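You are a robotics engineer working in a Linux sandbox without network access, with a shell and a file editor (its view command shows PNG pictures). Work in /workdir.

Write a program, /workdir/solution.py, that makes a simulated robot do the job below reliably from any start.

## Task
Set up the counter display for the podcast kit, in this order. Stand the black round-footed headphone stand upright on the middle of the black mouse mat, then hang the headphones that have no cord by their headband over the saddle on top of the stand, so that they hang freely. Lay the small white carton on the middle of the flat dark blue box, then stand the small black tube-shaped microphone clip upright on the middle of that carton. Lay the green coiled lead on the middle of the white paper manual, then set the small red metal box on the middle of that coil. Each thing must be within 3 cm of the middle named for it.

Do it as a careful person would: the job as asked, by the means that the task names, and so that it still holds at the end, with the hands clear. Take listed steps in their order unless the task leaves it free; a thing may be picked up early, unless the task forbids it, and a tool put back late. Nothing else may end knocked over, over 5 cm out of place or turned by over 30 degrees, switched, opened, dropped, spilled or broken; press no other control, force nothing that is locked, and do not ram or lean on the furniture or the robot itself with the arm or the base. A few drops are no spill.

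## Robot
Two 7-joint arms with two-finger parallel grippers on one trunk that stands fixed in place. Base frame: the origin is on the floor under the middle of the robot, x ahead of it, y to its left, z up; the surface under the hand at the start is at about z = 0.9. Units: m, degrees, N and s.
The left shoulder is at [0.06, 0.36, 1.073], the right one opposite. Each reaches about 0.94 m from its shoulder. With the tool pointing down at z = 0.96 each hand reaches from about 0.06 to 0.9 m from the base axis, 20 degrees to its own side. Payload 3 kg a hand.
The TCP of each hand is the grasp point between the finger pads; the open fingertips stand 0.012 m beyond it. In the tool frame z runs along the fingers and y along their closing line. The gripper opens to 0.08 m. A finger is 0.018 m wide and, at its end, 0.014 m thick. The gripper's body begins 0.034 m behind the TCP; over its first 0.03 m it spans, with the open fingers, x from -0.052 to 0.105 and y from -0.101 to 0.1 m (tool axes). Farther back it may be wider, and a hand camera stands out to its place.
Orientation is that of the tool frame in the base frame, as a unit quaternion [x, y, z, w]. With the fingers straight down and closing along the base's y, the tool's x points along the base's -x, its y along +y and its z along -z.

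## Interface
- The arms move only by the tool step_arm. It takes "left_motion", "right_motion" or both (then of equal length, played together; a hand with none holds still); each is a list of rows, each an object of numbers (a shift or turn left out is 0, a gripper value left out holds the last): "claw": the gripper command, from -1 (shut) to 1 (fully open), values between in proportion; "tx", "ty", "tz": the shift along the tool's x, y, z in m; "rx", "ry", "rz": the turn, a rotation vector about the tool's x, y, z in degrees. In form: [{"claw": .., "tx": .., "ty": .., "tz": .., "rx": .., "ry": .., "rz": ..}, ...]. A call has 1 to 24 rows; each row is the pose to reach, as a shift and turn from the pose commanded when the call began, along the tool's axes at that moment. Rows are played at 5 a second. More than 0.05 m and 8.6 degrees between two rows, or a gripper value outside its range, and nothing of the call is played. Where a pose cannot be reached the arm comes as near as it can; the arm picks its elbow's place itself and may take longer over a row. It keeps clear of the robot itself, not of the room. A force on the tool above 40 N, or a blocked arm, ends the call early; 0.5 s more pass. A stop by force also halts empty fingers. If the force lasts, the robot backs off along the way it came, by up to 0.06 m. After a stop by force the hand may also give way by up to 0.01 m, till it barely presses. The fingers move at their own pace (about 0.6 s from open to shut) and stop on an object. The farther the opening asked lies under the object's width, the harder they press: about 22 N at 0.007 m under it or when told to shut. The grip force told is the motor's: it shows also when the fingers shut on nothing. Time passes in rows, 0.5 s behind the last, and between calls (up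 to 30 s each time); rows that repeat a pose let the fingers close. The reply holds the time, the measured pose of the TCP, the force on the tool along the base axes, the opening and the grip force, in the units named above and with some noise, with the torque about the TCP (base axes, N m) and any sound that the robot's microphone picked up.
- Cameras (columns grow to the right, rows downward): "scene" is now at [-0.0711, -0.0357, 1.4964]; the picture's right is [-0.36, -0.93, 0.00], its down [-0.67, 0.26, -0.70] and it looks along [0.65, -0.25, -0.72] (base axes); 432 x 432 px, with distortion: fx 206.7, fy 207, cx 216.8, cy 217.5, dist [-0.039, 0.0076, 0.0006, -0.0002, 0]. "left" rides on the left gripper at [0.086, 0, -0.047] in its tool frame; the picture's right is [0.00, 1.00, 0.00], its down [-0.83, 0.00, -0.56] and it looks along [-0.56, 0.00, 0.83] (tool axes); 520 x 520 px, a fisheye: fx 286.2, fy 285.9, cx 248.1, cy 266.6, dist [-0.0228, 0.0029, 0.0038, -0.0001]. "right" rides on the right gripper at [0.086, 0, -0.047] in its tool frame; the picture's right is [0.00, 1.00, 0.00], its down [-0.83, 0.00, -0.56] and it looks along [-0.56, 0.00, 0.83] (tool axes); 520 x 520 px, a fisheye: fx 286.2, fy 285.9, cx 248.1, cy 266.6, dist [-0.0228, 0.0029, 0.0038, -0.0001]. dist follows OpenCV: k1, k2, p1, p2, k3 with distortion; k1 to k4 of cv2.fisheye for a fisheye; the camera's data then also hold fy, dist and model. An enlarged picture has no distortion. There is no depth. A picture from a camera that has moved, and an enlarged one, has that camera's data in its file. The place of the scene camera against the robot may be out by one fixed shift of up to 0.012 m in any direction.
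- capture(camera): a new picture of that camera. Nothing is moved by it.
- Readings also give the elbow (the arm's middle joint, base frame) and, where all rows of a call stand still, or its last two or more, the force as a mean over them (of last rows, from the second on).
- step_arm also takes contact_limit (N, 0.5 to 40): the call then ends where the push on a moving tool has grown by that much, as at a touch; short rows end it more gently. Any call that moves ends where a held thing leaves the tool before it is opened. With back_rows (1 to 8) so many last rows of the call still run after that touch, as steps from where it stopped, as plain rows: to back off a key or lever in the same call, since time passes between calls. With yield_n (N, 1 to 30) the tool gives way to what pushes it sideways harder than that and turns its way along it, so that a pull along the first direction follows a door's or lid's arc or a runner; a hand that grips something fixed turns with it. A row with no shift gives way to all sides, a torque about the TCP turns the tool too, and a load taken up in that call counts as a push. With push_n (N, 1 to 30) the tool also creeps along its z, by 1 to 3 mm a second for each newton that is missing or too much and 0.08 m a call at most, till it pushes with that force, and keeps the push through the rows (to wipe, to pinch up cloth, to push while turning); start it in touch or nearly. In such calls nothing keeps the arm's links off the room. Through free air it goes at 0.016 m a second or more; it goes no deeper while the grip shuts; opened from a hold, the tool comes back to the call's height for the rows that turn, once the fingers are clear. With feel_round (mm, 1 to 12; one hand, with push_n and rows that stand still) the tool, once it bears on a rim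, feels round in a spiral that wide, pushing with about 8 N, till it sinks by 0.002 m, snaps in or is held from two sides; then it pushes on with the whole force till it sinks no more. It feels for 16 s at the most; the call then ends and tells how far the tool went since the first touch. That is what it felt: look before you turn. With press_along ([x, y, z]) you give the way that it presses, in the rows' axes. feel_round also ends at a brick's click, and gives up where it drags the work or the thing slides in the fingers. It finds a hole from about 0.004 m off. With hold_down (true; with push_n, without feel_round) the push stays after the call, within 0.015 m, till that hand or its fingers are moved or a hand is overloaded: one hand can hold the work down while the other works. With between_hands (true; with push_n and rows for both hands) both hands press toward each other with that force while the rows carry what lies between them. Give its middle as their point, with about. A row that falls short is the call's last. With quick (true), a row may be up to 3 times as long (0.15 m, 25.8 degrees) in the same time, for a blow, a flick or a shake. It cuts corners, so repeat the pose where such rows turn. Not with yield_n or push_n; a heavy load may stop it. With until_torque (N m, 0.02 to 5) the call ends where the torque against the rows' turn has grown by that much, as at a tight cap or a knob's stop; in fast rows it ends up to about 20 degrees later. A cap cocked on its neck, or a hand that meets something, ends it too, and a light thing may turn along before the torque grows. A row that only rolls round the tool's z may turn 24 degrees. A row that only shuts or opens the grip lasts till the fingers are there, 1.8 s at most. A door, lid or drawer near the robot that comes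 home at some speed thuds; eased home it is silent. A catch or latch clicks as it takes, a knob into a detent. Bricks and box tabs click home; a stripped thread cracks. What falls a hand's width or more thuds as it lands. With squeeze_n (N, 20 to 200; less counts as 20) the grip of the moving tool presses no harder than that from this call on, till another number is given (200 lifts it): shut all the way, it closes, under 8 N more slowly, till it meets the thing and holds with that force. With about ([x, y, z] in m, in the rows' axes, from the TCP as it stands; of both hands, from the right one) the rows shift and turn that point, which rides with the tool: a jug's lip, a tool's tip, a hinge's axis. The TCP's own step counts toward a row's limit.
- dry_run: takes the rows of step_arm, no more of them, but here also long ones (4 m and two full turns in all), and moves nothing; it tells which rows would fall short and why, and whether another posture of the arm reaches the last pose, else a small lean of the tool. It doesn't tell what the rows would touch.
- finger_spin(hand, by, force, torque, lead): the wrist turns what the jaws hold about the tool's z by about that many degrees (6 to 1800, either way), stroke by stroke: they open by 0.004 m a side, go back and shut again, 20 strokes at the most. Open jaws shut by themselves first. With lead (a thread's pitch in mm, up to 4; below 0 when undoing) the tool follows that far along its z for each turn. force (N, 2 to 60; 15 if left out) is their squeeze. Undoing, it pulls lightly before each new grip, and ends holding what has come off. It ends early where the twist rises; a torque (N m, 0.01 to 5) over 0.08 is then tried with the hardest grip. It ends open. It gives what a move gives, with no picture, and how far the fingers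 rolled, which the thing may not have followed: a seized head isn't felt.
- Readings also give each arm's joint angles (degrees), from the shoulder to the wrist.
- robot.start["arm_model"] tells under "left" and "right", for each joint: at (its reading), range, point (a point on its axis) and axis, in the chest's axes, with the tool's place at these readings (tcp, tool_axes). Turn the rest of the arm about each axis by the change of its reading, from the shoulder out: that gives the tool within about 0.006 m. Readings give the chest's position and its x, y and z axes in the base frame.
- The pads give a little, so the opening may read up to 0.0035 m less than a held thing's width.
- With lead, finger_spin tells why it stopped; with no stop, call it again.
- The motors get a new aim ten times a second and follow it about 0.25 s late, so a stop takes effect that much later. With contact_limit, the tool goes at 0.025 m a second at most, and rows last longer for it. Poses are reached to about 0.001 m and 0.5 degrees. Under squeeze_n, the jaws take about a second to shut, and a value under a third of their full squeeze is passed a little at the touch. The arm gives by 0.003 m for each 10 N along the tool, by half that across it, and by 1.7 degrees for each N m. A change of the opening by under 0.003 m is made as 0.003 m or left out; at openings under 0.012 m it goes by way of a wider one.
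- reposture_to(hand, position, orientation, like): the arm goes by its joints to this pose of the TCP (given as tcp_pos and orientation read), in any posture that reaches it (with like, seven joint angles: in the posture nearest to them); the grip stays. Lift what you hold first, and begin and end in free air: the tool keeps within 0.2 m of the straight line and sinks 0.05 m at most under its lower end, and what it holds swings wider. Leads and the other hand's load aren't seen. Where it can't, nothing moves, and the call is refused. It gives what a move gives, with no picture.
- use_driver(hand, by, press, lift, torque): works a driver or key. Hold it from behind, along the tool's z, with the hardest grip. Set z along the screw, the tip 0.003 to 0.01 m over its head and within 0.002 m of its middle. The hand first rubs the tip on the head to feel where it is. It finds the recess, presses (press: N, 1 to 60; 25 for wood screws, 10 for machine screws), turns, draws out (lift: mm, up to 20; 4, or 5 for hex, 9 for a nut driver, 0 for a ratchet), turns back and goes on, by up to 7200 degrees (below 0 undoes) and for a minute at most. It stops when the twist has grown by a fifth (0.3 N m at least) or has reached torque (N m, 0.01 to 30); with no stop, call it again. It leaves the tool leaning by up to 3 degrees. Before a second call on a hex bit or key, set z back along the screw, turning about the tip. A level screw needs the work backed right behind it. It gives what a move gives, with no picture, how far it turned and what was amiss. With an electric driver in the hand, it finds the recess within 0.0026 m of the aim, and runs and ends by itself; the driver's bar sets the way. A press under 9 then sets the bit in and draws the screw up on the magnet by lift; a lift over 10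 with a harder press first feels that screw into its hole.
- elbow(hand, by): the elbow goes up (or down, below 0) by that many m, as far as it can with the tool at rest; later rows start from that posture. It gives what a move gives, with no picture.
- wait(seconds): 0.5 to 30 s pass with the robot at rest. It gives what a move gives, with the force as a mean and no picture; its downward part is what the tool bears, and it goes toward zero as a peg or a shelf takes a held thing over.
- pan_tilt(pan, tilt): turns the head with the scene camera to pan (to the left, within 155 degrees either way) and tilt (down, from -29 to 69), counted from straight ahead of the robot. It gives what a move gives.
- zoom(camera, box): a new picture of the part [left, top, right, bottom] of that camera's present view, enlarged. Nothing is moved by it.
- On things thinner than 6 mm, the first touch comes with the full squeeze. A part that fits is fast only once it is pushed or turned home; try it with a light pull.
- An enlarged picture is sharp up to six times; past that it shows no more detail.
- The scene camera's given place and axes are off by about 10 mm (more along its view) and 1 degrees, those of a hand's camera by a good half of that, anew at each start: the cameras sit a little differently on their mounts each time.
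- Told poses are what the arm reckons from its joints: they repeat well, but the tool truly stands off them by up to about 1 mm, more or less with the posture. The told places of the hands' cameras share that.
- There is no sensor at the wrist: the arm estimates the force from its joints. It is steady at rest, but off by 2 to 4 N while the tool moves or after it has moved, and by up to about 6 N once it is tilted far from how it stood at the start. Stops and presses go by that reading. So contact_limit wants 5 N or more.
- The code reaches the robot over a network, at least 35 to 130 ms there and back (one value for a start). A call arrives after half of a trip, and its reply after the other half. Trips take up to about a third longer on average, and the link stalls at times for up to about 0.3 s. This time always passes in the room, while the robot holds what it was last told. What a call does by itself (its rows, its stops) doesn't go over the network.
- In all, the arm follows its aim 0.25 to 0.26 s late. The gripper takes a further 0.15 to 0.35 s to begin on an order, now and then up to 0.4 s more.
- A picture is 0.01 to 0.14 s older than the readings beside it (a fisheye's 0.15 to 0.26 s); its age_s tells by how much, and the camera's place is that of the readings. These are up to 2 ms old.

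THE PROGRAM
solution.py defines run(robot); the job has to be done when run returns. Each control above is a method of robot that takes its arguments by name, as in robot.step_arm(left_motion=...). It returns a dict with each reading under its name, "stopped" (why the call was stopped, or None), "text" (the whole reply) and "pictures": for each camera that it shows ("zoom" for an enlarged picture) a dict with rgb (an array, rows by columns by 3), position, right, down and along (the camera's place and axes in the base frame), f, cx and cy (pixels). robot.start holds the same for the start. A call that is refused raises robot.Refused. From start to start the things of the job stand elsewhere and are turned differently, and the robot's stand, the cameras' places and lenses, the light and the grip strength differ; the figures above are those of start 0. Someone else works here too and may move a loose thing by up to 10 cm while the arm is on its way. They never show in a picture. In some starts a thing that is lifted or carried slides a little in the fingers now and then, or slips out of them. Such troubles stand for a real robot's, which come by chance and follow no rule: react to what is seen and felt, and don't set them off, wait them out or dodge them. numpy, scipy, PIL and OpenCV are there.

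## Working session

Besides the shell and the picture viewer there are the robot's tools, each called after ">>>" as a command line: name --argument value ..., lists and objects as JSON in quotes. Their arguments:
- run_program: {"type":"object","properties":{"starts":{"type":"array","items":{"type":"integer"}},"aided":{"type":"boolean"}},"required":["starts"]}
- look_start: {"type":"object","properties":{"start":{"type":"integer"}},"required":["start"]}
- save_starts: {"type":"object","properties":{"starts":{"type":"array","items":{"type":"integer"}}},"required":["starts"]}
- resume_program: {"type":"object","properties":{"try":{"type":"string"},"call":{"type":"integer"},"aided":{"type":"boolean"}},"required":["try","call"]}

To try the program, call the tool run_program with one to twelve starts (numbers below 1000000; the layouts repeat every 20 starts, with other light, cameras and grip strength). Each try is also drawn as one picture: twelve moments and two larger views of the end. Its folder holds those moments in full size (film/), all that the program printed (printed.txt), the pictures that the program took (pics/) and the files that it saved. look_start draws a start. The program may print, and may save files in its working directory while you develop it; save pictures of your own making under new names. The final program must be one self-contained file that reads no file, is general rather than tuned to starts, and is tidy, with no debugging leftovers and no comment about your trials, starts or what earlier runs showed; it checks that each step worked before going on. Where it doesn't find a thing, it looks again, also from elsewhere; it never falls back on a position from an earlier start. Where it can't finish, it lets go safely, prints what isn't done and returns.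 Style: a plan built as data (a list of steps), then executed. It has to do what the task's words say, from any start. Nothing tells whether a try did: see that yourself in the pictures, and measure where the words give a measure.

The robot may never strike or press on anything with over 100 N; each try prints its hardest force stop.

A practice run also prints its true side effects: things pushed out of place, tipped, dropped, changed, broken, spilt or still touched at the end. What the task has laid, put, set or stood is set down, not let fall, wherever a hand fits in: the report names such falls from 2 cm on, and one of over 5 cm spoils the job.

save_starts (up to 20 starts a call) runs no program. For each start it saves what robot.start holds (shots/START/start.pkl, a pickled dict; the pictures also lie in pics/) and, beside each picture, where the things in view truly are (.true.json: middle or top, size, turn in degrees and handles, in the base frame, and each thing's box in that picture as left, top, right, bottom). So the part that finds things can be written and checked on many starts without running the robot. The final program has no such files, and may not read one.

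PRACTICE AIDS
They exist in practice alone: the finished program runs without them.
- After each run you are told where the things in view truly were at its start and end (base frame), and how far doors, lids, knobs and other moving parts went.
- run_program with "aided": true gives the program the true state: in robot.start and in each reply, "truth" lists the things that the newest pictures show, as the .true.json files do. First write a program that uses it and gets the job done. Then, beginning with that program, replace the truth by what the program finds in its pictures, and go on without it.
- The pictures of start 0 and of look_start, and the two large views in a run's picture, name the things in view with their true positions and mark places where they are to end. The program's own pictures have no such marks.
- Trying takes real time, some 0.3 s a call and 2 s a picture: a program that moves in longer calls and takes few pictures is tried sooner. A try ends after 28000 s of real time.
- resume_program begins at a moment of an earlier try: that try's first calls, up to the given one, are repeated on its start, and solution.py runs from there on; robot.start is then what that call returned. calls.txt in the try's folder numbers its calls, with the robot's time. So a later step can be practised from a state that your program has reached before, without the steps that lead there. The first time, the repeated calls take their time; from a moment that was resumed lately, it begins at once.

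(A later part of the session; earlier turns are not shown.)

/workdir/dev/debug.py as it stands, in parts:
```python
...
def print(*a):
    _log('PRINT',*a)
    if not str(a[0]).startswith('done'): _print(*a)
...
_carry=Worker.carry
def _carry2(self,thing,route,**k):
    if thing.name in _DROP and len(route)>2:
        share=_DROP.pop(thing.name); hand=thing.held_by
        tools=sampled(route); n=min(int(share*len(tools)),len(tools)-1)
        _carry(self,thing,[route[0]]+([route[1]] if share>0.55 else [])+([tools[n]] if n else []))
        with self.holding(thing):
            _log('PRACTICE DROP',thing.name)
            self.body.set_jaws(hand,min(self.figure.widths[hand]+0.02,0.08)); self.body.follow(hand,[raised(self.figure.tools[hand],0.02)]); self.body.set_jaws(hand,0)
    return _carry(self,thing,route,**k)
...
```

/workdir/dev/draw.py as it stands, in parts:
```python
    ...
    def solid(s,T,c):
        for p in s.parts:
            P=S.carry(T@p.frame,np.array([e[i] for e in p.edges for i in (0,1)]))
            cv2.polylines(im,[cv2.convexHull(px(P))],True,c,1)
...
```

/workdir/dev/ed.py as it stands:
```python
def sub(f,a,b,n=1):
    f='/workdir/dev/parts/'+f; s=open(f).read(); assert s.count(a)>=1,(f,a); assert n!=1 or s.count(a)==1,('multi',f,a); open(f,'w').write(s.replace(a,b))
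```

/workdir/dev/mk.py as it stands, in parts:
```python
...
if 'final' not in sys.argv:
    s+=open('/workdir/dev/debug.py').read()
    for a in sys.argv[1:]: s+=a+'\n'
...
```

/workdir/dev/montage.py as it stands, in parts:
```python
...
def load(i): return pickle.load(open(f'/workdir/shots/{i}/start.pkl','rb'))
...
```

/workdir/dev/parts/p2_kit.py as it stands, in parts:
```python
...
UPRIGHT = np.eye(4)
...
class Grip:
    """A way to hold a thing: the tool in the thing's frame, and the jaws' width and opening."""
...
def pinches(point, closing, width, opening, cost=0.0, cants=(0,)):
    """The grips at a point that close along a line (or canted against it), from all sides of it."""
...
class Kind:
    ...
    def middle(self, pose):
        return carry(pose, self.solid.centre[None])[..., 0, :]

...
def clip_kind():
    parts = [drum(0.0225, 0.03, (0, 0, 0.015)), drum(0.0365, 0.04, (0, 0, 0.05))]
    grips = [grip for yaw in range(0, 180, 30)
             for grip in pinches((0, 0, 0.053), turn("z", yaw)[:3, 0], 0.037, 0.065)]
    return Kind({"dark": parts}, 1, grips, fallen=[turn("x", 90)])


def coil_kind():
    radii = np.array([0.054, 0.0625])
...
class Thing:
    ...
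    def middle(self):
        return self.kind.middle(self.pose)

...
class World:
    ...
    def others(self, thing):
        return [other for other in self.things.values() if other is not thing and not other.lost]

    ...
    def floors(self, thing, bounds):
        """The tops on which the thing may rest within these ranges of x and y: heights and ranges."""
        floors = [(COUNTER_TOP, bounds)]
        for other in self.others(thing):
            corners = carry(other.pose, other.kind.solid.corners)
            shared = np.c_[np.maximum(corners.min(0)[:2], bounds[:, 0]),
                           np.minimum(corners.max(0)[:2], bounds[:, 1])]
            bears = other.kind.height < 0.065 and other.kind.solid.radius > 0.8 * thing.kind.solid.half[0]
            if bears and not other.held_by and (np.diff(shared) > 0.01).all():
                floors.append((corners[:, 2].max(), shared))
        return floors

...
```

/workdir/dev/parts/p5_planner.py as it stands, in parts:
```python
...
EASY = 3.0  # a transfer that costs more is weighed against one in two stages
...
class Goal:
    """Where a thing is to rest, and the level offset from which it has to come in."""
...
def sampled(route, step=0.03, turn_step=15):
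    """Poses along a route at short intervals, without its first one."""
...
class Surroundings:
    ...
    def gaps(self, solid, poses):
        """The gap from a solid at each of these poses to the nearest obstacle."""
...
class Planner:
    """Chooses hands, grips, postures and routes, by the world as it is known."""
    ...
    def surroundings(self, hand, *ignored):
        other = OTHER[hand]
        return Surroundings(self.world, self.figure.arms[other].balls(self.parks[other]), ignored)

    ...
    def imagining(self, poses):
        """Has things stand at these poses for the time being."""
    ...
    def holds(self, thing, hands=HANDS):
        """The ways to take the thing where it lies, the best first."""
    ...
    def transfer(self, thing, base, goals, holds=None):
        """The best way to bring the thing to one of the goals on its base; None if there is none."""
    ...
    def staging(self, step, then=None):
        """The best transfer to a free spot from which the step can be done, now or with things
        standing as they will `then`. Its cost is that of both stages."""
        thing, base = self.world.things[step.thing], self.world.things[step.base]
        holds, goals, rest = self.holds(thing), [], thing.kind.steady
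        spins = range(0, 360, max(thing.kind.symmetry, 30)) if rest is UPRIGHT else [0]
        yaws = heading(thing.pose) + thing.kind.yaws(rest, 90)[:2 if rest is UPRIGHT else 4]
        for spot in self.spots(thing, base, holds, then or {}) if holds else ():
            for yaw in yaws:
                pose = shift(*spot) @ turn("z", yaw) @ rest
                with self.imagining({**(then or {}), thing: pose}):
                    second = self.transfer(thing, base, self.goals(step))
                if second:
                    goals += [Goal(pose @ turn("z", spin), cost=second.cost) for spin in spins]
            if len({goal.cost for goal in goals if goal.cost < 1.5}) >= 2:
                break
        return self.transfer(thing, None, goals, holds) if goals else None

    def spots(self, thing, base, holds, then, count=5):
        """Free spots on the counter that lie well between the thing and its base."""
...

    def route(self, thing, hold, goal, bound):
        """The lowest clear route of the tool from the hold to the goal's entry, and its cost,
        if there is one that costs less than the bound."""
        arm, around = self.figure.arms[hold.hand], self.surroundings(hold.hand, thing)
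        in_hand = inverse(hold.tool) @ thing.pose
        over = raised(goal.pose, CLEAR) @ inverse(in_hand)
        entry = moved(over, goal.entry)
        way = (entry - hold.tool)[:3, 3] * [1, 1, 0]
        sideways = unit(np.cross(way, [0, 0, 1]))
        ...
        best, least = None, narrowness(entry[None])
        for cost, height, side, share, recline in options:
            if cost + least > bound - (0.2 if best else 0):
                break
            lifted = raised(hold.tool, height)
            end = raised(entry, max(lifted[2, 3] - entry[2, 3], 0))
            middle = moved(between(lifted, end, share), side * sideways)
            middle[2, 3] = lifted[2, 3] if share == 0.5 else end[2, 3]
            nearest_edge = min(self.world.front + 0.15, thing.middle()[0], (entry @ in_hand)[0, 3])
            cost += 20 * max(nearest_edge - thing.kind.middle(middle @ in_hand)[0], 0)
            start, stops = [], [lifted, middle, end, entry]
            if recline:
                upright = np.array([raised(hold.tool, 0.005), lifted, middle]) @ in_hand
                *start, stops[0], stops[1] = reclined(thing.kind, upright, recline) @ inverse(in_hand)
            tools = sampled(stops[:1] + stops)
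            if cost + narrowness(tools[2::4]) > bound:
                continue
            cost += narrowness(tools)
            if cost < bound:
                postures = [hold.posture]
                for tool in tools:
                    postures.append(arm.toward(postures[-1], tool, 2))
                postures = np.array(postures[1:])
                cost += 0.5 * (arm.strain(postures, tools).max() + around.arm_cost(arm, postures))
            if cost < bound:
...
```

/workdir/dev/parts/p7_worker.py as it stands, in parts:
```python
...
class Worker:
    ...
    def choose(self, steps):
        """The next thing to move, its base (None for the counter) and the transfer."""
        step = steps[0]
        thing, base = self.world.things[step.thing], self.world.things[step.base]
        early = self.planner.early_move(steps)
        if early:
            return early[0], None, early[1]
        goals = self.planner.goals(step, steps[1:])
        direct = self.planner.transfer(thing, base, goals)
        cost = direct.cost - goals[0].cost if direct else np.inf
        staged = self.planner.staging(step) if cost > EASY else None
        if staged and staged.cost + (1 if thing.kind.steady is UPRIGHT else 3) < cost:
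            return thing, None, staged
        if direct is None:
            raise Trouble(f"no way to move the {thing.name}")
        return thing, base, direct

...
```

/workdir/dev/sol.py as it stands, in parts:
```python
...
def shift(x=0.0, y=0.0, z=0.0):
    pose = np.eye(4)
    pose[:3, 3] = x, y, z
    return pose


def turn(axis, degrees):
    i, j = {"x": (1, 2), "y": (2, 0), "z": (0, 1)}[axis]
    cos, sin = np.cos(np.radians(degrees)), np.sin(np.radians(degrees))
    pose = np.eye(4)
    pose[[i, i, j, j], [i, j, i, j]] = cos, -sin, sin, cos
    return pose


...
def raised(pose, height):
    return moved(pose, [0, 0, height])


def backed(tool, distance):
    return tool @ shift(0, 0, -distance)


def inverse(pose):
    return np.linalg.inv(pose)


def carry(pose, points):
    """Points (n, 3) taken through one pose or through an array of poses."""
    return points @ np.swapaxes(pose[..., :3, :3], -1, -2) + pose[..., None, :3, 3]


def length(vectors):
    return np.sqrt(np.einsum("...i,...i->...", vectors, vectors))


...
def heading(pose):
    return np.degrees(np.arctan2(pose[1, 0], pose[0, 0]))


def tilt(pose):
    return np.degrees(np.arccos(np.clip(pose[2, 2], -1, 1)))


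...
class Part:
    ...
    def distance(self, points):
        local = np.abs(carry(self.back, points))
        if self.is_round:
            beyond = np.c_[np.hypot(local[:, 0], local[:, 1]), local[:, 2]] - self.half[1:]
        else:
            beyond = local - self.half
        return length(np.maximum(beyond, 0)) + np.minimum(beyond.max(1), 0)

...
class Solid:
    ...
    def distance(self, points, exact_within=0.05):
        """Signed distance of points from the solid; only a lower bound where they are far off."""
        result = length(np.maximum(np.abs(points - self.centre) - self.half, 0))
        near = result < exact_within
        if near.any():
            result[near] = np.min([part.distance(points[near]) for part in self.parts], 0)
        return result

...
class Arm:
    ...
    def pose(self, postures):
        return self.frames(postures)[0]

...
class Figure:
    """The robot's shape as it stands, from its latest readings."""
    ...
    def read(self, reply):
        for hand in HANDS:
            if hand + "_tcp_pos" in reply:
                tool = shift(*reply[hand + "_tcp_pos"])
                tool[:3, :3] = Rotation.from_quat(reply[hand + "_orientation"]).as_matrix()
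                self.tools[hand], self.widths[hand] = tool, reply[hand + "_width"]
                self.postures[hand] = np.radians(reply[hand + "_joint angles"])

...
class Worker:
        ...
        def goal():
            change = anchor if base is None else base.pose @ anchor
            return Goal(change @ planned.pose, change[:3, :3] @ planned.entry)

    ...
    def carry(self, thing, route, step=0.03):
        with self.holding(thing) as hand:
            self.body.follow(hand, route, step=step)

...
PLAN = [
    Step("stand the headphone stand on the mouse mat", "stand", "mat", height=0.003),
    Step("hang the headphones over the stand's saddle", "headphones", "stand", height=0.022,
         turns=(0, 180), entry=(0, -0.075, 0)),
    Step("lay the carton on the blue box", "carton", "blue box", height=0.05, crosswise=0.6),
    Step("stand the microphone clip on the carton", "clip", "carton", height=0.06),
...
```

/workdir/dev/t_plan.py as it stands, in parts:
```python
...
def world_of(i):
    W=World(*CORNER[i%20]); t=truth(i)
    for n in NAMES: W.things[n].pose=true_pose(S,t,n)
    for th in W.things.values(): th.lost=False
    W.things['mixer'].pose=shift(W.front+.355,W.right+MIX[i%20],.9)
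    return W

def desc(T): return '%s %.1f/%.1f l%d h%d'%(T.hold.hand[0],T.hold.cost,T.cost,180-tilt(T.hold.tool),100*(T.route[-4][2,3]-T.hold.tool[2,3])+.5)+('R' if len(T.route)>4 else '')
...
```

View /workdir/view/a.png

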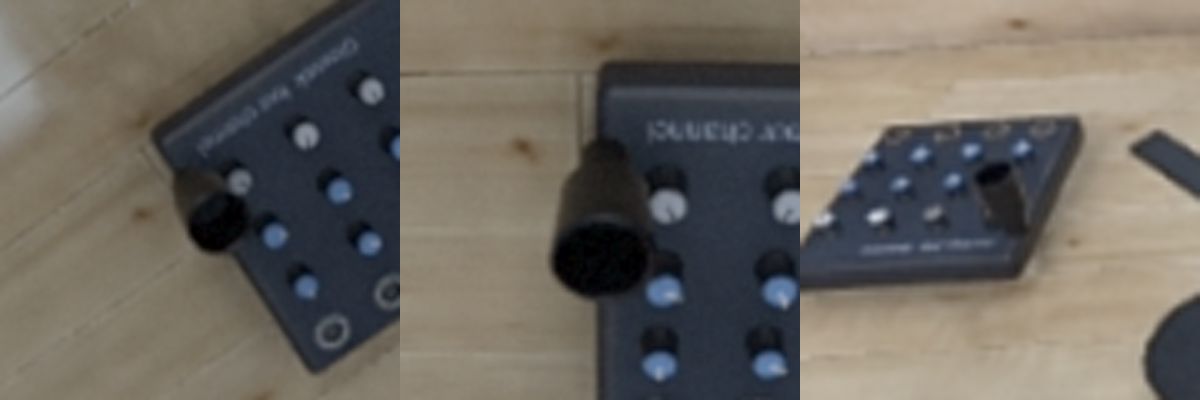

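```bash
cd /workdir/dev; cat > e.py <<'E'
from ed import sub
sub('p2_kit.py','''                floors.append((corners[:, 2].max(), shared))
''','''                deck = carry(other.pose, other.kind.looks[other.kind.colour].corners)[:, 2].max()
                floors.append((corners[:, 2].max(), shared))
                if floors[-1][0] > deck + 0.01:
                    floors.append((deck, shared))
''')
sub('p2_kit.py','''    grips = [grip for yaw in range(0, 180, 30)
             for grip in pinches((0, 0, 0.053), turn("z", yaw)[:3, 0], 0.037, 0.065)]
''','''    grips = [grip for yaw in range(0, 180, 30)
             for grip in pinches((0, 0, 0.053), turn("z", yaw)[:3, 0], 0.037, 0.065)]
    grips += [Grip(backed(grip.tool, 0.007), 0.037, 0.052, cost)
              for yaw, cost in ((0, 0.7), (-12, 1.5), (12, 1.5))
              for grip in pinches((0, 0, 0.053), turn("z", yaw)[:3, 0], 0.037, 0.052)]
''')
sub('p5_planner.py','''            nearest_edge = min(self.world.front + 0.15, thing.middle()[0], (entry @ in_hand)[0, 3])
            cost += 20 * max(nearest_edge - thing.kind.middle(middle @ in_hand)[0], 0)
''','')
sub('p5_planner.py','''            tools = sampled(stops[:1] + stops)
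''','''            tools = sampled(stops[:1] + stops)
            cost += self.hazard(thing, thing.kind.middle(tools @ in_hand))
''')
sub('p5_planner.py','''    def route(self, thing, hold, goal, bound):''','''    def hazard(self, thing, path):
        """A cost for carrying a thing needlessly near the counter's edge or over other things."""
        cost = 20 * max(min(self.world.front + 0.15, path[0, 0], path[-1, 0]) - path[:, 0].min(), 0)
        for other in self.world.others(thing):
            below = carry(inverse(other.pose), path) * [1, 1, 0]
            over = other.kind.solid.distance(below, 0) < 0.025
            if not over[-1]:
                cost += 4 * length(np.diff(path[:, :2], axis=0)) @ over[1:]
        return cost

    def route(self, thing, hold, goal, bound):''')
E
python e.py; cat > t_drop.py <<'E'
# offline: random drop poses, is there a plan?
from t_plan import *
name=sys.argv[1]; rng=np.random.default_rng(int(sys.argv[2])); k=[s.thing for s in PLAN].index(name); st=PLAN[k]
for i in map(int,sys.argv[3:]):
    W=world_of(i); P=Planner(W,Figure(load(i))); th,ba=W.things[st.thing],W.things[st.base]
    for j in range(k): W.things[PLAN[j].thing].pose=P.goals(PLAN[j],PLAN[j+1:])[0].pose
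    a,b=th.pose[:2,3].copy(),ba.pose[:2,3]; line=''
    for _ in range(3):
        while True:
            xy=a+(b-a)*rng.uniform(0,.8)**1.5+rng.normal(0,.06,2)
            th.pose=shift(*xy,.9)@turn('z',rng.uniform(0,360))@th.kind.rests[-1]
            if xy[0]>W.front+.04 and P.surroundings('left',th).gaps(th.kind.solid,raised(th.pose,.001)[None])[0]>0.002: break
        t0=time.time(); p0=th.pose; line+=' | %.2f,%.2f,%d'%(*xy,heading(p0))
        goals=P.goals(st,PLAN[k+1:]); T=P.transfer(th,ba,goals); c=T.cost-goals[0].cost if T else np.inf
        R=P.staging(st) if c>EASY else None
        if R and R.cost+(1 if th.kind.steady is UPRIGHT else 3)<c: line+=' RELAY(%.1f) %s t%d'%(c,desc(R),tilt(R.goal.pose))
        elif T: line+=' '+desc(T)
        else: line+=' NONE!! holds %d'%len(P.holds(th))
        line+=' %.0fs'%(time.time()-t0)
    print(i,line,flush=True)
E
(python t_drop.py clip 0 0 1 2 3 4 5 6 7 8 9 > /tmp/a.txt & python t_drop.py clip 1 10 11 12 13 14 15 16 17 18 19 > /tmp/b.txt; wait); cat /tmp/a.txt /tmp/b.txt
```

```text
0  | 0.49,-0.05,5 r 1.9/4.4 l11 h5 4s | 0.58,-0.10,-97 r 0.9/3.6 l0 h3 4s | 0.56,-0.27,63 r 0.7/3.2 l30 h3 3s
1  | 0.54,0.23,152 l 0.7/2.8 l30 h3 1s | 0.46,0.47,-127 l 1.8/3.9 l14 h3 7s | 0.49,0.28,-6 l 0.0/2.5 l0 h3 1s
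2  | 0.53,-0.03,140 l 2.5/7.0 l44 h10 10s | 0.47,0.23,111 l 4.2/10.4 l19 h17 10s | 0.48,0.16,128 l 0.9/7.2 l14 h17 10s
3  | 0.65,0.28,121 l 2.0/9.4 l19 h3 4s | 0.50,0.35,-135 l 1.9/8.2 l14 h3 4s | 0.55,0.36,86 NONE!! holds 0 2s
4  | 0.53,0.14,18 l 0.7/2.5 l30 h3 0s | 0.42,0.33,-151 l 3.1/5.8 l11 h3 1s | 0.46,0.35,-20 l 0.2/1.9 l14 h3 0s
5  | 0.28,0.21,-26 r 0.1/3.9 l14 h3 1s | 0.39,0.28,-1 r 2.2/5.3 l19 h3 3s | 0.62,-0.12,179 r 0.4/4.3 l0 h3 1s
6  | 0.41,0.15,-95 r 0.2/3.2 l14 h3 1s | 0.55,0.14,-97 l 0.2/3.2 l14 h3 1s | 0.70,-0.01,-49 NONE!! holds 0 1s
7  | 0.56,-0.19,-9 r 10.0/14.9 l32 h13 3s | 0.52,-0.24,83 r 1.0/6.5 l14 h3 2s | 0.57,-0.14,-165 RELAY(3.3) l 0.3/2.1 l14 h3 t0 2s
8  | 0.40,0.29,-96 RELAY(3.5) r 0.2/2.3 l14 h3 t0 5s | 0.55,0.20,5 RELAY(5.4) r 0.2/2.2 l14 h3 t0 6s | 0.59,0.19,23 r 1.6/4.1 l44 h3 5s
9  | 0.56,0.03,154 r 0.5/2.2 l14 h3 1s | 0.59,-0.07,87 r 3.3/5.4 l19 h7 1s | 0.48,-0.13,-148 l 3.7/6.2 l11 h5 1s
10  | 0.55,0.29,-18 l 0.0/2.0 l0 h3 0s | 0.49,0.32,147 l 0.4/3.1 l14 h3 2s | 0.53,0.26,-166 l 0.2/2.0 l14 h3 0s
11  | 0.39,0.15,163 RELAY(inf) r 0.3/8.9 l14 h17 t0 11s | 0.34,0.17,94 r 3.6/10.8 l19 h17 10s | 0.37,0.34,-135 r 0.4/5.8 l0 h13 6s
12  | 0.74,0.25,14 l 0.7/2.3 l30 h3 0s | 0.45,0.38,-129 l 2.0/4.1 l14 h3 8s | 0.60,0.15,-57 l 1.3/4.1 l0 h7 5s
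13  | 0.52,0.28,53 l 0.7/2.5 l30 h3 1s | 0.62,0.17,68 l 0.6/2.5 l30 h3 1s | 0.53,0.21,-52 l 2.3/5.5 l19 h10 3s
14  | 0.57,0.07,-59 l 0.1/2.5 l0 h3 0s | 0.55,0.11,-70 l 0.2/1.9 l14 h3 0s | 0.72,-0.02,-37 l 3.3/6.0 l11 h5 2s
15  | 0.46,0.37,-117 l 1.4/3.3 l14 h3 4s | 0.39,0.32,-60 r 0.2/4.3 l14 h13 9s | 0.38,0.43,135 l 1.9/3.6 l44 h3 5s
16  | 0.68,0.23,142 l 4.8/12.2 l0 h3 1s | 0.68,-0.02,-124 r 0.0/2.3 l0 h3 1s | 0.71,0.13,-68 l 0.2/2.4 l14 h3 0s
17  | 0.64,0.26,-1 l 0.0/1.9 l0 h3 0s | 0.60,0.29,92 l 1.3/2.5 l44 h3 0s | 0.75,0.21,135 l 1.9/5.3 l14 h5 1s
18  | 0.53,0.08,-148 l 0.2/1.9 l14 h3 1s | 0.44,0.09,102 r 0.2/2.9 l14 h3 1s | 0.46,0.16,-10 r 0.2/1.9 l14 h3 0s
19  | 0.53,-0.05,-145 r 0.1/1.9 l0 h3 0s | 0.51,-0.11,27 NONE!! holds 36 1s | 0.50,0.08,-177 RELAY(16.3) l 5.0/12.3 l11 h7 t0 2s
```

```bash
cd /workdir/dev; cat > e.py <<'E'
from ed import sub
sub('p5_planner.py','''        holds, goals, rest = self.holds(thing), [], thing.kind.steady
        spins = range(0, 360, max(thing.kind.symmetry, 30)) if rest is UPRIGHT else [0]
        yaws = heading(thing.pose) + thing.kind.yaws(rest, 90)[:2 if rest is UPRIGHT else 4]
        for spot in self.spots(thing, base, holds, then or {}) if holds else ():
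            for yaw in yaws:
''','''        holds, goals, rest = self.holds(thing), [], thing.kind.steady
        if tilt(thing.pose) > 45:
            rest = min(thing.kind.rests, key=lambda rest: length(rest[2, :3] - thing.pose[2, :3]))
        spins = range(0, 360, max(thing.kind.symmetry, 30)) if rest is UPRIGHT else [0]
        yaws = heading(thing.pose) + thing.kind.yaws(rest, 90)[:2 if rest is UPRIGHT else 4]
        for spot in self.spots(thing, base, holds, then or {}) if holds else ():
            for yaw in yaws:
''')
sub('p2_kit.py','''              for grip in pinches((0, 0, 0.053), turn("z", yaw)[:3, 0], 0.037, 0.052)]
''','''              for grip in pinches((0, 0, 0.053), turn("z", yaw)[:3, 0], 0.037, 0.052)]
    grips += [replace(grip, tool=backed(grip.tool, 0.005))
              for grip in pinches((0, 0, 0.012), (1, 0, 0), 0.023, 0.045, 2.5)]
''')
E
python e.py; (python t_drop.py clip 0 0 1 2 3 4 5 6 7 8 9 > /tmp/a.txt & python t_drop.py clip 1 10 11 12 13 14 15 16 17 18 19 > /tmp/b.txt; wait); cat /tmp/a.txt /tmp/b.txt | tr '|' '\n' | grep -E 'RELAY|NONE|/[0-9][0-9]\.'
```

```text
 0.49,-0.05,5 RELAY(4.3) l 0.2/2.2 l14 h3 t90 12s 
 0.58,-0.10,-97 RELAY(3.4) l 0.1/2.2 l0 h3 t90 17s 
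 0.47,0.23,111 l 4.2/10.4 l19 h17 30s 
 0.48,0.16,128 RELAY(4.7) l 0.0/2.4 l0 h3 t90 31s
 0.55,0.36,86 RELAY(inf) l 2.7/5.7 l14 h5 t90 19s
 0.42,0.33,-151 RELAY(5.8) l 1.5/3.7 l30 h3 t90 18s 
 0.70,-0.01,-49 NONE!! holds 0 1s
 0.56,-0.19,-9 RELAY(13.5) r 2.9/5.6 l30 h3 t90 10s 
 0.52,-0.24,83 RELAY(5.0) r 0.9/3.0 l14 h3 t90 10s 
 0.48,-0.13,-148 RELAY(6.2) l 2.0/4.3 l19 h3 t90 5s
 0.39,0.15,163 NONE!! holds 161 28s 
 0.34,0.17,94 r 3.6/10.8 l19 h17 15s 
 0.72,-0.02,-37 RELAY(6.0) l 2.5/4.9 l30 h3 t90 21s
 0.68,0.23,142 RELAY(11.9) l 2.9/5.9 l11 h5 t90 15s 
 0.51,-0.11,27 RELAY(inf) r 2.5/4.7 l30 h5 t90 10s 
 0.50,0.08,-177 RELAY(16.3) r 2.4/5.0 l14 h7 t90 11s
```

```bash
cd /workdir/dev; cat > e.py <<'E'
from ed import sub
sub('p5_planner.py','''        holds, goals, rest = self.holds(thing), [], thing.kind.steady
        if tilt(thing.pose) > 45:
            rest = min(thing.kind.rests, key=lambda rest: length(rest[2, :3] - thing.pose[2, :3]))
        spins = range(0, 360, max(thing.kind.symmetry, 30)) if rest is UPRIGHT else [0]
        yaws = heading(thing.pose) + thing.kind.yaws(rest, 90)[:2 if rest is UPRIGHT else 4]
        for spot in self.spots(thing, base, holds, then or {}) if holds else ():
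            for yaw in yaws:
                pose = shift(*spot) @ turn("z", yaw) @ rest
                with self.imagining({**(then or {}), thing: pose}):
                    second = self.transfer(thing, base, self.goals(step))
                if second:
                    goals += [Goal(pose @ turn("z", spin), cost=second.cost) for spin in spins]
''','''        kind, holds, goals = thing.kind, self.holds(thing), []
        present = min(kind.rests, key=lambda rest: length(rest[2, :3] - thing.pose[2, :3]))
        seats = [turn("z", heading(thing.pose) + yaw) @ rest for rest in kind.rests
                 for yaw in kind.yaws(rest, 90)[:2 if rest is UPRIGHT else 4]
                 if rest is kind.steady or rest is present is not UPRIGHT]
        for spot in self.spots(thing, base, holds, then or {}) if holds else ():
            for pose in shift(*spot) @ seats:
                with self.imagining({**(then or {}), thing: pose}):
                    second = self.transfer(thing, base, self.goals(step))
                if second:
                    spins = range(0, 360, max(kind.symmetry, 30)) if tilt(pose) < 45 else [0]
                    goals += [Goal(pose @ turn("z", spin), cost=second.cost) for spin in spins]
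''')
sub('p7_worker.py','staged.cost + (1 if thing.kind.steady is UPRIGHT else 3) < cost','staged.cost + (1 if tilt(staged.goal.pose) < 45 else 3) < cost')
E
python e.py; sed -i 's/(1 if th.kind.steady is UPRIGHT else 3)/(1 if tilt(R.goal.pose)<45 else 3)/' t_plan.py t_drop.py
python - <<'E'
s=open('debug.py').read()
s=s.replace("_carry(self,thing,[route[0]]+([route[1]] if share>0.55 else [])+([tools[n]] if n else []))","_carry(self,thing,[route[0]]+list(tools[:n+1]))")
open('debug.py','w').write(s)
E
python mk.py "_ONLY=['stand','headphones']" "_DROP={'headphones':0.15}"
```

```text
2134 lines
```

>>> run_program --starts '[18,19,37,25]' --aided true

```text
start 18: the program ran to its end; ended at 178 s after 83 calls; force stops 0; side effects: none; picture: runs/019_start18/film.png
truly, at the start (base frame, m): headphone stand middle [0.55, 0.05, 1.011], turned -87.0 degrees; mouse mat middle [0.412, -0.146, 0.901], turned 178.0 degrees; spare headphones middle [0.343, -0.363, 1.004], turned -38.0 degrees; headphone stand saddle top [0.55, 0.05, 1.121], turned -87.0 degrees; microphone carton middle [0.796, -0.087, 0.93], turned 0.0 degrees; adapter box middle [0.656, -0.224, 0.925], turned -14.0 degrees; microphone clip middle [0.466, 0.237, 0.935], turned 48.0 degrees; coiled lead middle [0.75, -0.499, 0.915], turned 69.0 degrees; manual middle [0.476, -0.65, 0.907], turned -172.0 degrees; direct box middle [0.598, -0.461, 0.912], turned 5.0 degrees; rear case latch middle [0.171, -0.726, 1.174], turned to -0.0 degrees (shut 0.0, open 80.0)
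truly, at the end (base frame, m): headphone stand middle [0.413, -0.147, 1.014], turned -2.0 degrees; mouse mat middle [0.412, -0.146, 0.901], turned 178.0 degrees; spare headphones middle [0.413, -0.146, 1.032], turned -4.0 degrees; headphone stand saddle top [0.413, -0.147, 1.124], turned -2.0 degrees; microphone carton middle [0.796, -0.087, 0.93], turned 0.0 degrees; adapter box middle [0.658, -0.224, 0.925], turned -13.0 degrees; microphone clip middle [0.466, 0.237, 0.935], turned 48.0 degrees; coiled lead middle [0.75, -0.499, 0.915], turned 69.0 degrees; manual middle [0.476, -0.65, 0.907], turned -172.0 degrees; direct box middle [0.598, -0.461, 0.912], turned 5.0 degrees; rear case latch middle [0.171, -0.726, 1.174], turned to -0.0 degrees (shut 0.0, open 80.0)
truly, parts that move: rear case latch turns from 0 (shut) to 80 (open) degrees: -0 at the start, -0 to -0 on the way, -0 at the end; channel four level knob turns from 0 (shut) to 270 (open) degrees: 110 at the start, 110 to 110 on the way, 110 at the end; channel four bass knob turns from 0 (shut) to 270 (open) degrees: 70 at the start, 70 to 70 on the way, 70 at the end; channel four treble knob turns from 0 (shut) to 270 (open) degrees: 135 at the start, 135 to 135 on the way, 135 at the end; channel three level knob turns from 0 (shut) to 270 (open) degrees: 160 at the start, 160 to 160 on the way, 160 at the end; channel three bass knob turns from 0 (shut) to 270 (open) degrees: 110 at the start, 110 to 110 on the way, 110 at the end; channel four input slides from 0 (shut) to 0 (open) mm: -0 at the start, -0 to -0 on the way, -0 at the end; case lid turns from 0 (shut) to 88 (open) degrees: 0 at the start, 0 to 0 on the way, 0 at the end
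hang the headphones over the stand's saddle: headphones slipped in the fingers

start 19: the program ran to its end; ended at 153 s after 100 calls; force stops 0; side effects: none; picture: runs/019_start19/film.png
truly, at the start (base frame, m): headphone stand middle [0.369, 0.011, 1.011], turned -15.0 degrees; mouse mat middle [0.402, -0.261, 0.901], turned -98.0 degrees; spare headphones middle [0.362, -0.507, 1.004], turned 99.0 degrees; headphone stand saddle top [0.369, 0.011, 1.121], turned -15.0 degrees; microphone carton middle [0.724, -0.073, 0.93], turned 0.0 degrees; adapter box middle [0.724, -0.296, 0.925], turned 166.0 degrees; microphone clip middle [0.308, 0.203, 0.935], turned -140.0 degrees; coiled lead middle [0.711, -0.785, 0.915], turned 11.0 degrees; manual middle [0.454, -0.857, 0.907], turned 79.0 degrees; direct box middle [0.678, -0.54, 0.912], turned 15.0 degrees
truly, at the end (base frame, m): headphone stand middle [0.403, -0.261, 1.014], turned -8.0 degrees; mouse mat middle [0.402, -0.261, 0.901], turned -98.0 degrees; spare headphones middle [0.405, -0.242, 1.032], turned 170.0 degrees; headphone stand saddle top [0.403, -0.262, 1.124], turned -8.0 degrees; microphone carton middle [0.724, -0.073, 0.93], turned 0.0 degrees; adapter box middle [0.724, -0.296, 0.925], turned 166.0 degrees; microphone clip middle [0.308, 0.203, 0.935], turned -140.0 degrees; coiled lead middle [0.711, -0.785, 0.915], turned 11.0 degrees; manual middle [0.454, -0.857, 0.907], turned 79.0 degrees; direct box middle [0.678, -0.54, 0.912], turned 15.0 degrees; boom forearm middle [0.149, 0.495, 1.275], turned to -0.0 degrees (shut -40.0, open 60.0)
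truly, parts that move: boom forearm turns from -40 (shut) to 60 (open) degrees: -0 at the start, -0 to -0 on the way, -0 at the end; channel four level knob turns from 0 (shut) to 270 (open) degrees: 110 at the start, 110 to 110 on the way, 110 at the end; channel four bass knob turns from 0 (shut) to 270 (open) degrees: 70 at the start, 70 to 70 on the way, 70 at the end; channel three level knob turns from 0 (shut) to 270 (open) degrees: 160 at the start, 160 to 160 on the way, 160 at the end; channel four treble knob turns from 0 (shut) to 270 (open) degrees: 135 at the start, 135 to 135 on the way, 135 at the end; channel three bass knob turns from 0 (shut) to 270 (open) degrees: 110 at the start, 110 to 110 on the way, 110 at the end
hang the headphones over the stand's saddle: headphones slipped in the fingers
hang the headphones over the stand's saddle: no way to move the headphones
hang the headphones over the stand's saddle: no way to move the headphones
hang the headphones over the stand's saddle: no way to move the headphones
hang the headphones over the stand's saddle: no way to move the headphones
hang the headphones over the stand's saddle: no way to move the headphones
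hang the headphones over the stand's saddle: no way to move the headphones

start 37: the program ran to its end; ended at 170 s after 84 calls; force stops 0; side effects: none; picture: runs/019_start37/film.png
truly, at the start (base frame, m): headphone stand middle [0.39, 0.264, 1.011], turned 60.0 degrees; mouse mat middle [0.476, -0.017, 0.901], turned 124.0 degrees; spare headphones middle [0.473, -0.302, 1.004], turned -126.0 degrees; headphone stand saddle top [0.39, 0.264, 1.121], turned 60.0 degrees; microphone carton middle [0.642, 0.029, 0.93], turned 0.0 degrees; adapter box middle [0.821, 0.053, 0.925], turned 53.0 degrees; microphone clip middle [0.587, 0.353, 0.935], turned 139.0 degrees; coiled lead middle [0.748, -0.629, 0.915], turned -47.0 degrees; manual middle [0.47, -0.523, 0.908], turned 135.0 degrees; direct box middle [0.688, -0.28, 0.912], turned -6.0 degrees
truly, at the end (base frame, m): headphone stand middle [0.476, -0.015, 1.014], turned 4.0 degrees; mouse mat middle [0.476, -0.017, 0.901], turned 124.0 degrees; spare headphones middle [0.476, -0.008, 1.032], turned 5.0 degrees; headphone stand saddle top [0.476, -0.016, 1.124], turned 4.0 degrees; microphone carton middle [0.642, 0.029, 0.93], turned 0.0 degrees; adapter box middle [0.821, 0.053, 0.925], turned 53.0 degrees; microphone clip middle [0.587, 0.353, 0.935], turned 139.0 degrees; coiled lead middle [0.748, -0.629, 0.915], turned -47.0 degrees; manual middle [0.47, -0.523, 0.908], turned 135.0 degrees; direct box middle [0.688, -0.28, 0.912], turned -6.0 degrees; boom forearm middle [0.199, 0.645, 1.275], turned to -0.0 degrees (shut -40.0, open 60.0); rear case latch middle [0.221, -0.776, 1.174], turned to -0.0 degrees (shut 0.0, open 80.0)
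truly, parts that move: case lid turns from 0 (shut) to 88 (open) degrees: 0 at the start, 0 to 0 on the way, 0 at the end; rear case latch turns from 0 (shut) to 80 (open) degrees: -0 at the start, -0 to -0 on the way, -0 at the end; front case latch turns from 0 (shut) to 80 (open) degrees: -0 at the start, -0 to -0 on the way, -0 at the end; boom forearm turns from -40 (shut) to 60 (open) degrees: -0 at the start, -0 to -0 on the way, -0 at the end; channel four level knob turns from 0 (shut) to 270 (open) degrees: 110 at the start, 110 to 110 on the way, 110 at the end; channel three level knob turns from 0 (shut) to 270 (open) degrees: 160 at the start, 160 to 160 on the way, 160 at the end; channel four bass knob turns from 0 (shut) to 270 (open) degrees: 70 at the start, 70 to 70 on the way, 70 at the end; channel three bass knob turns from 0 (shut) to 270 (open) degrees: 110 at the start, 110 to 110 on the way, 110 at the end
hang the headphones over the stand's saddle: headphones slipped in the fingers

start 25: the program ran to its end; ended at 209 s after 100 calls; force stops 0; side effects: none; picture: runs/019_start25/film.png
truly, at the start (base frame, m): headphone stand middle [0.334, 0.101, 1.011], turned 106.0 degrees; mouse mat middle [0.372, -0.178, 0.901], turned 85.0 degrees; spare headphones middle [0.302, -0.413, 1.004], turned 118.0 degrees; headphone stand saddle top [0.334, 0.101, 1.121], turned 106.0 degrees; microphone carton middle [0.534, -0.133, 0.93], turned 0.0 degrees; adapter box middle [0.662, -0.348, 0.925], turned 10.0 degrees; microphone clip middle [0.36, 0.308, 0.935], turned -167.0 degrees; coiled lead middle [0.687, -0.653, 0.915], turned -81.0 degrees; manual middle [0.392, -0.692, 0.907], turned -69.0 degrees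; direct box middle [0.566, -0.603, 0.912], turned -97.0 degrees
truly, at the end (base frame, m): headphone stand middle [0.374, -0.181, 1.014], turned -5.0 degrees; mouse mat middle [0.372, -0.178, 0.901], turned 85.0 degrees; spare headphones middle [0.376, -0.167, 1.032], turned 173.0 degrees; headphone stand saddle top [0.374, -0.182, 1.124], turned -5.0 degrees; microphone carton middle [0.534, -0.133, 0.93], turned 0.0 degrees; adapter box middle [0.662, -0.348, 0.925], turned 10.0 degrees; microphone clip middle [0.36, 0.308, 0.935], turned -167.0 degrees; coiled lead middle [0.687, -0.653, 0.915], turned -81.0 degrees; manual middle [0.392, -0.692, 0.907], turned -69.0 degrees; direct box middle [0.566, -0.603, 0.912], turned -97.0 degrees
truly, parts that move: rear case latch turns from 0 (shut) to 80 (open) degrees: -0 at the start, -0 to -0 on the way, -0 at the end; channel four level knob turns from 0 (shut) to 270 (open) degrees: 110 at the start, 110 to 110 on the way, 110 at the end; channel four bass knob turns from 0 (shut) to 270 (open) degrees: 70 at the start, 70 to 70 on the way, 70 at the end; channel three level knob turns from 0 (shut) to 270 (open) degrees: 160 at the start, 160 to 160 on the way, 160 at the end; channel three bass knob turns from 0 (shut) to 270 (open) degrees: 110 at the start, 110 to 110 on the way, 110 at the end; channel four treble knob turns from 0 (shut) to 270 (open) degrees: 135 at the start, 135 to 135 on the way, 135 at the end; channel two level knob turns from 0 (shut) to 270 (open) degrees: 135 at the start, 135 to 135 on the way, 135 at the end; case lid turns from 0 (shut) to 88 (open) degrees: 0 at the start, 0 to 0 on the way, 0 at the end
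hang the headphones over the stand's saddle: headphones slipped in the fingers
hang the headphones over the stand's saddle: headphones slipped in the fingers
```

```bash
cd /workdir/dev; ./sm 019_start18 019_start37 019_start25; ./lg 019_start19 44 85 | cut -c1-160
```

```text
== 019_start18
#9 CHOOSE stand -> mat right cost 0.0/0.7 lean 0 h 3
#27 CHOOSE headphones -> stand right cost 0.1/1.0 lean 0 h 2
#36 PRACTICE DROP headphones
#40 PRINT hang the headphones over the stand's saddle: headphones slipped in the fingers
#44 LOCATE headphones q 0.93 v 3 at [ 0.476 -0.267 0.939] y122 t99 ERR 3 -1 -1 a-1 (tilt 97)
#44 CHOOSE headphones -> counter right cost 1.0/6.4 lean 5 h 8
#51 follow headphones q 0.77 n 35 moved 1 mm 1 at [ 0.473 -0.265 0.937] y124 t100 ERR 0 1 -3 a1 (tilt 97)
#63 CHOOSE headphones -> stand right cost 1.8/4.4 lean 25 h 3
#73 held headphones q 0.76 n 42 moved 0 mm 0 at [ 0.408 -0.221 1.052] y176 t0 ERR 0 -1 1 a0 (tilt 1)
{left 30} {right 31} {scene 32} #83 REVIEWED 2 2
== 019_start37
#9 CHOOSE stand -> mat left cost 0.0/0.5 lean 0 h 3
#19 held stand q 0.78 n 33 moved 0 mm 0 at [ 0.477 -0.016 1.036] y4 t0 ERR 0 1 1 a0 (tilt 0)
#27 CHOOSE headphones -> stand right cost 0.1/0.8 lean 0 h 2
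#36 PRACTICE DROP headphones
#40 PRINT hang the headphones over the stand's saddle: headphones slipped in the fingers
#44 LOCATE headphones q 0.97 v 3 at [ 0.601 -0.389 0.937] y47 t100 ERR 1 0 0 a-1 (tilt 101)
#44 CHOOSE headphones -> counter right cost 1.0/5.6 lean 4 h 7
#63 CHOOSE headphones -> stand right cost 1.1/3.3 lean 10 h 5
#84 REVIEWED 3 6
== 019_start25
#9 CHOOSE stand -> mat left cost 0.0/0.9 lean 0 h 3
#20 held stand q 0.76 n 28 moved 0 mm 0 at [ 0.371 -0.178 1.035] y-4 t0 ERR -1 3 3 a0 (tilt 0)
#28 CHOOSE headphones -> stand right cost 0.2/1.1 lean 15 h 2
#37 PRACTICE DROP headphones
#41 PRINT hang the headphones over the stand's saddle: headphones slipped in the fingers
#45 LOCATE headphones q 0.95 v 3 at [ 0.43 -0.314 0.94 ] y124 t100 ERR 1 0 0 a-1 (tilt 97)
#45 CHOOSE headphones -> counter right cost 1.7/7.0 lean 25 h 7
#54 step r rows 24 [ 0.436 -0.409 1.017] w 0.0 g 23.7 F [-0.7, -0.6, 2.3] STOP5 the held thing left the tool
#56 PRINT hang the headphones over the stand's saddle: headphones slipped in the fingers
#60 LOCATE headphones q 0.96 v 3 at [ 0.435 -0.333 0.937] y128 t100 ERR -3 1 0 a-4 (tilt 101)
#60 CHOOSE headphones -> counter right cost 1.5/6.7 lean 25 h 5
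#71 held headphones q 0.78 n 33 moved 0 mm 0 at [ 0.61 -0.889 0.959] y-141 t100 ERR -1 0 0 a0 (tilt 101)
#79 CHOOSE headphones -> stand right cost 1.4/3.9 lean 25 h 7
#90 held headphones q 0.72 n 38 moved 0 mm 0 at [ 0.369 -0.256 1.052] y174 t0 ERR -1 1 0 a0 (tilt 0)
#92 held headphones q 0.79 n 38 moved 6 mm 6 at [ 0.37 -0.186 1.049] y172 t6 ERR -1 -6 -3 a1 (tilt 0)
#100 REVIEWED 4 14
{scene 17} #44 seek headphones 0.25 q 0.97 n 493 at [ 0.524 -0.451 0.936] y103 t100 ERR -1 -1 -1 a0 (tilt 101)
#44 LOCATE headphones q 0.97 v 3 at [ 0.524 -0.451 0.936] y103 t100 ERR -1 -1 -1 a0 (tilt 101)
#44 REVIEWED 1 inf
#44 CHOOSE headphones -> counter right cost 1.0/4.1 lean 4 h 3
#45 repo r dq 1 [ 0.479 -0.524 1.092] w 0.0 g 23.3 F [0.2, 1.6, -0.8] 
{right 18} #46 follow headphones q 0.94 n 198 moved 2 mm 0 at [ 0.526 -0.45 0.938] y103 t100 ERR 1 0 1 a1 (tilt 101)
#47 step r rows 4 [ 0.48 -0.523 1.023] w 0.0704 g 0.0 F [0.7, 1.6, -0.8] 
{right 19} #48 follow headphones q 0.95 n 126 moved 0 mm 0 at [ 0.525 -0.45 0.937] y103 t100 ERR 0 0 0 a1 (tilt 101)
#49 step r rows 2 [ 0.482 -0.523 1.01 ] w 0.0704 g 0.1 F [1.2, 1.7, -0.3] 
#50 step r rows 9 guard [ 0.485 -0.522 0.968] w 0.0704 g 0.1 F [0.7, 3.0, -1.0] 
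{right 20} #51 follow headphones q 0.90 n 46 moved 0 mm 0 at [ 0.526 -0.449 0.937] y104 t100 ERR 1 1 0 a1 (tilt 101)
#52 step r rows 2 [ 0.485 -0.522 0.967] w 0.0512 g 30.8 F [0.6, 1.0, -1.2] 
#53 step r rows 22 [ 0.502 -0.612 0.989] w 0.0509 g 29.5 F [1.4, -0.7, -3.4] 
{right 21} #54 held headphones q 0.87 n 49 moved 0 mm 0 at [ 0.43 -0.57 0.96] y-167 t100 ERR -1 2 6 a0 (tilt 105)
#55 step r rows 2 [ 0.502 -0.612 0.983] w 0.0509 g 29.8 F [0.8, 0.8, -4.5] 
#56 step r rows 15 guard [ 0.502 -0.611 0.969] w 0.0509 g 29.0 F [1.5, 0.8, -4.5] STOP10 touch
#56 lowered True dz 1.3
#57 step r rows 2 [ 0.502 -0.611 0.969] w 0.0698 g 0.1 F [0.3, 0.9, -2.6] 
#58 step r rows 8 [ 0.503 -0.615 1.094] w 0.0698 g 0.0 F [1.2, 1.4, -2.8] 
#59 repo r dq 2 [ 0.379 -0.5 1.42 ] w 0.0698 g 0.0 F [0.8, 0.6, -1.5] 
{left 22} {right 23} {scene 24} #62 REVIEWED 1 inf
#62 CHOOSE headphones -> stand right cost 1.1/2.5 lean 10 h 3
#63 repo r dq 1 [ 0.499 -0.597 1.091] w 0.0698 g 0.1 F [0.4, 2.0, 0.8] 
{right 25} #64 follow headphones q 0.90 n 167 moved 1 mm 0 at [ 0.431 -0.57 0.938] y-166 t100 ERR 0 0 1 a0 (tilt 101)
#65 step r rows 4 [ 0.5 -0.597 1.023] w 0.0698 g 0.0 F [1.1, 1.9, -1.4] 
{right 26} #66 follow headphones q 0.86 n 115 moved 1 mm 0 at [ 0.432 -0.569 0.938] y-166 t100 ERR 1 1 1 a0 (tilt 101)
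#67 step r rows 2 [ 0.5 -0.598 1.01 ] w 0.0698 g 0.0 F [0.8, 0.9, -1.6] 
#68 step r rows 9 guard [ 0.503 -0.607 0.968] w 0.0698 g 0.0 F [1.6, 0.2, -0.5] 
{right 27} #69 follow headphones q 0.88 n 52 moved 1 mm 1 at [ 0.434 -0.568 0.938] y-167 t100 ERR 3 2 1 a-1 (tilt 101)
#70 step r rows 2 [ 0.503 -0.607 0.968] w 0.0512 g 30.5 F [1.2, 1.6, -0.9] 
#71 step r rows 24 [ 0.449 -0.363 0.994] w 0.0512 g 30.7 F [-0.1, -1.6, -4.0] 
{right 28} #72 held headphones q 0.82 n 37 moved 7 mm 6 at [ 0.392 -0.34 1.05 ] y172 t6 ERR -1 -5 -1 a0 (tilt 1)
#72 follow stand q 0.81 n 42 moved 0 mm 0 at [ 0.402 -0.26 1.014] y-8 t0 ERR -1 1 0 a0 (tilt 0)
#73 step r rows 11 [ 0.458 -0.29 0.998] w 0.0512 g 30.6 F [-2.3, -2.1, -5.0] 
{right 29} #74 held headphones q 0.72 n 45 moved 0 mm 0 at [ 0.403 -0.261 1.052] y172 t0 ERR 0 -5 1 a0 (tilt 7)
#74 follow stand q 0.81 n 28 moved 1 mm 0 at [ 0.402 -0.261 1.014] y-8 t0 ERR -1 0 0 a0 (tilt 0)
#75 step r rows 2 [ 0.457 -0.291 0.992] w 0.0512 g 30.5 F [1.2, -0.4, -4.6] 
#76 step r rows 14 guard [ 0.458 -0.291 0.98 ] w 0.0512 g 30.4 F [-0.2, -1.0, -3.5] STOP8 touch
#76 lowered True dz 4.1
#77 step r rows 2 [ 0.458 -0.291 0.98 ] w 0.0701 g 0.0 F [0.2, -1.4, -1.9] 
#78 step r rows 8 [ 0.449 -0.345 1.056] w 0.0701 g 0.1 F [1.2, -0.9, -4.2] 
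#79 repo r dq 3 [ 0.38 -0.5 1.42] w 0.0701 g 0.0 F [2.3, 1.7, -2.3] 
{left 30} {right 31} {scene 32} #82 follow headphones q 0.95 n 429 moved 18 mm 3 at [ 0.404 -0.244 1.031] y168 t0 ERR -1 -2 -1 a-1 (tilt 0)
#82 REVIEWED 1 17
#82 PRINT hang the headphones over the stand's saddle: no way to move the headphones
{left 33} {right 34} {scene 35} #85 REVIEWED 1 19
#85 PRINT hang the headphones over the stand's saddle: no way to move the headphones
```

```bash
cd /workdir/runs; grep -h ' held ' 01[4-9]*/log.txt /dev/null -H | awk '{s=$0; match(s,/ERR -?[0-9]+ -?[0-9]+ -?[0-9]+/); split(substr(s,RSTART+4,RLENGTH-4),a," "); d=sqrt(a[1]^2+a[2]^2+a[3]^2); match(s,/tilt [0-9]+/); t=substr(s,RSTART+5,RLENGTH-5)+0; if(d>4.5||(t>2&&t<90)||s !~ /moved 0 mm/) print}' | sed -E 's/\/log.txt:\[ *[0-9.]+//; s/ +/ /g' | cut -c1-140; grep -h ' held ' 01[4-9]*/log.txt | grep -c ERR
```

```text
014_start11 #117] step_arm r rows 22 [ 0.733 -0.402 0.97 ] w 0.0126 g 0.0 F [1.5, 0.4, 0.2] stopped in row 6 (right hand): the held thing le
014_start2 #34] step_arm r rows 18 [ 0.391 -0.321 1.154] w 0.0 g 18.7 F [-2.8, 2.0, 0.9] stopped in row 7 (right hand): the held thing left 
014_start2 #99] step_arm r rows 24 [ 0.369 -0.502 1.002] w 0.0353 g 25.5 F [-0.9, 0.3, 3.3] stopped in row 9 (right hand): the held thing le
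014_start2 #100] PRINT hang the headphones over the stand's saddle: stopped in row 9 (right hand): the held thing left the tool; the command
014_start2 #136] held carton q 0.92 n 54 moved 10 mm 9 at [ 0.64 -0.263 1.011] y52 t8 ERR -4 2 9 a1 (tilt 1)
014_start5 #53] held carton q 0.82 n 40 moved 0 mm 0 at [ 0.662 -0.349 1. ] y9 t0 ERR 1 2 2 a1 (tilt 3)
014_start5 #84] held coil q 0.90 n 80 moved 6 mm 4 at [ 0.394 -0.696 0.951] y-67 t1 ERR -1 2 3 a-6 (tilt 3)
014_start6 #18] step_arm l rows 22 [0.444 0.118 1.148] w 0.0 g 20.8 F [0.0, -1.3, 2.0] stopped in row 4 (left hand): the held thing left the
014_start8 #107] held red box q 0.84 n 26 moved 0 mm 0 at [ 0.429 -0.667 0.975] y142 t2 ERR 0 -1 0 a0 (tilt 3)
017_start14 #37] held headphones q 0.78 n 31 moved 0 mm 0 at [ 0.417 -0.192 1.051] y175 t0 ERR -2 0 5 a0 (tilt 0)
017_start14 #39] held headphones q 0.75 n 27 moved 0 mm 0 at [ 0.423 -0.115 1.052] y177 t0 ERR -2 0 5 a0 (tilt 0)
017_start14 #114] held coil q 0.93 n 76 moved 0 mm 0 at [ 0.491 -0.665 0.951] y107 t2 ERR 2 1 1 a0 (tilt 3)
017_start14 #132] held red box q 0.86 n 30 moved 0 mm 0 at [ 0.491 -0.664 0.974] y82 t2 ERR -1 0 0 a0 (tilt 3)
017_start16 #18] step_arm l rows 24 [ 0.384 -0.03 1.148] w 0.0 g 18.6 F [0.2, 0.4, 0.2] stopped in row 17 (left hand): the held thing left t
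017_start16 #73] step_arm r rows 17 [ 0.625 -0.076 1.002] w 0.0 g 18.3 F [-2.5, -0.5, 0.3] stopped in row 4 (right hand): the held thing lef
017_start17 #56] step_arm r rows 14 [ 0.474 -0.25 1.153] w 0.0136 g 0.1 F [1.0, -2.9, -0.4] stopped in row 5 (right hand): the held thing le
017_start17 #134] held coil q 0.86 n 85 moved 3 mm 1 at [ 0.469 -0.518 0.951] y-44 t2 ERR -2 0 0 a1 (tilt 2)
017_start17 #151] step_arm r rows 21 [ 0.593 -0.386 0.983] w 0.0 g 19.6 F [2.1, -1.3, -0.9] stopped in row 12 (right hand): the held thing l
017_start17 #167] held red box q 0.81 n 22 moved 0 mm 0 at [ 0.474 -0.521 0.977] y159 t2 ERR 0 1 0 a0 (tilt 3)
018_start12 #18] step_arm r rows 16 [ 7.440e-01 -1.000e-03 1.018e+00] w 0.0 g 22.3 F [-0.4, -0.3, -1.7] stopped in row 7 (right hand): the h
018_start7 #57] held clip q 0.58 n 7 moved 0 mm 0 at [ 0.749 -0.333 1.068] y168 t0 ERR 0 -1 2 a0 (tilt 3)
019_start19 #54] held headphones q 0.87 n 49 moved 0 mm 0 at [ 0.43 -0.57 0.96] y-167 t100 ERR -1 2 6 a0 (tilt 105)
019_start19 #72] held headphones q 0.82 n 37 moved 7 mm 6 at [ 0.392 -0.34 1.05 ] y172 t6 ERR -1 -5 -1 a0 (tilt 1)
019_start19 #74] held headphones q 0.72 n 45 moved 0 mm 0 at [ 0.403 -0.261 1.052] y172 t0 ERR 0 -5 1 a0 (tilt 7)
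019_start25 #54] step_arm r rows 24 [ 0.436 -0.409 1.017] w 0.0 g 23.7 F [-0.7, -0.6, 2.3] stopped in row 5 (right hand): the held thing lef
019_start25 #92] held headphones q 0.79 n 38 moved 6 mm 6 at [ 0.37 -0.186 1.049] y172 t6 ERR -1 -6 -3 a1 (tilt 0)
92
```

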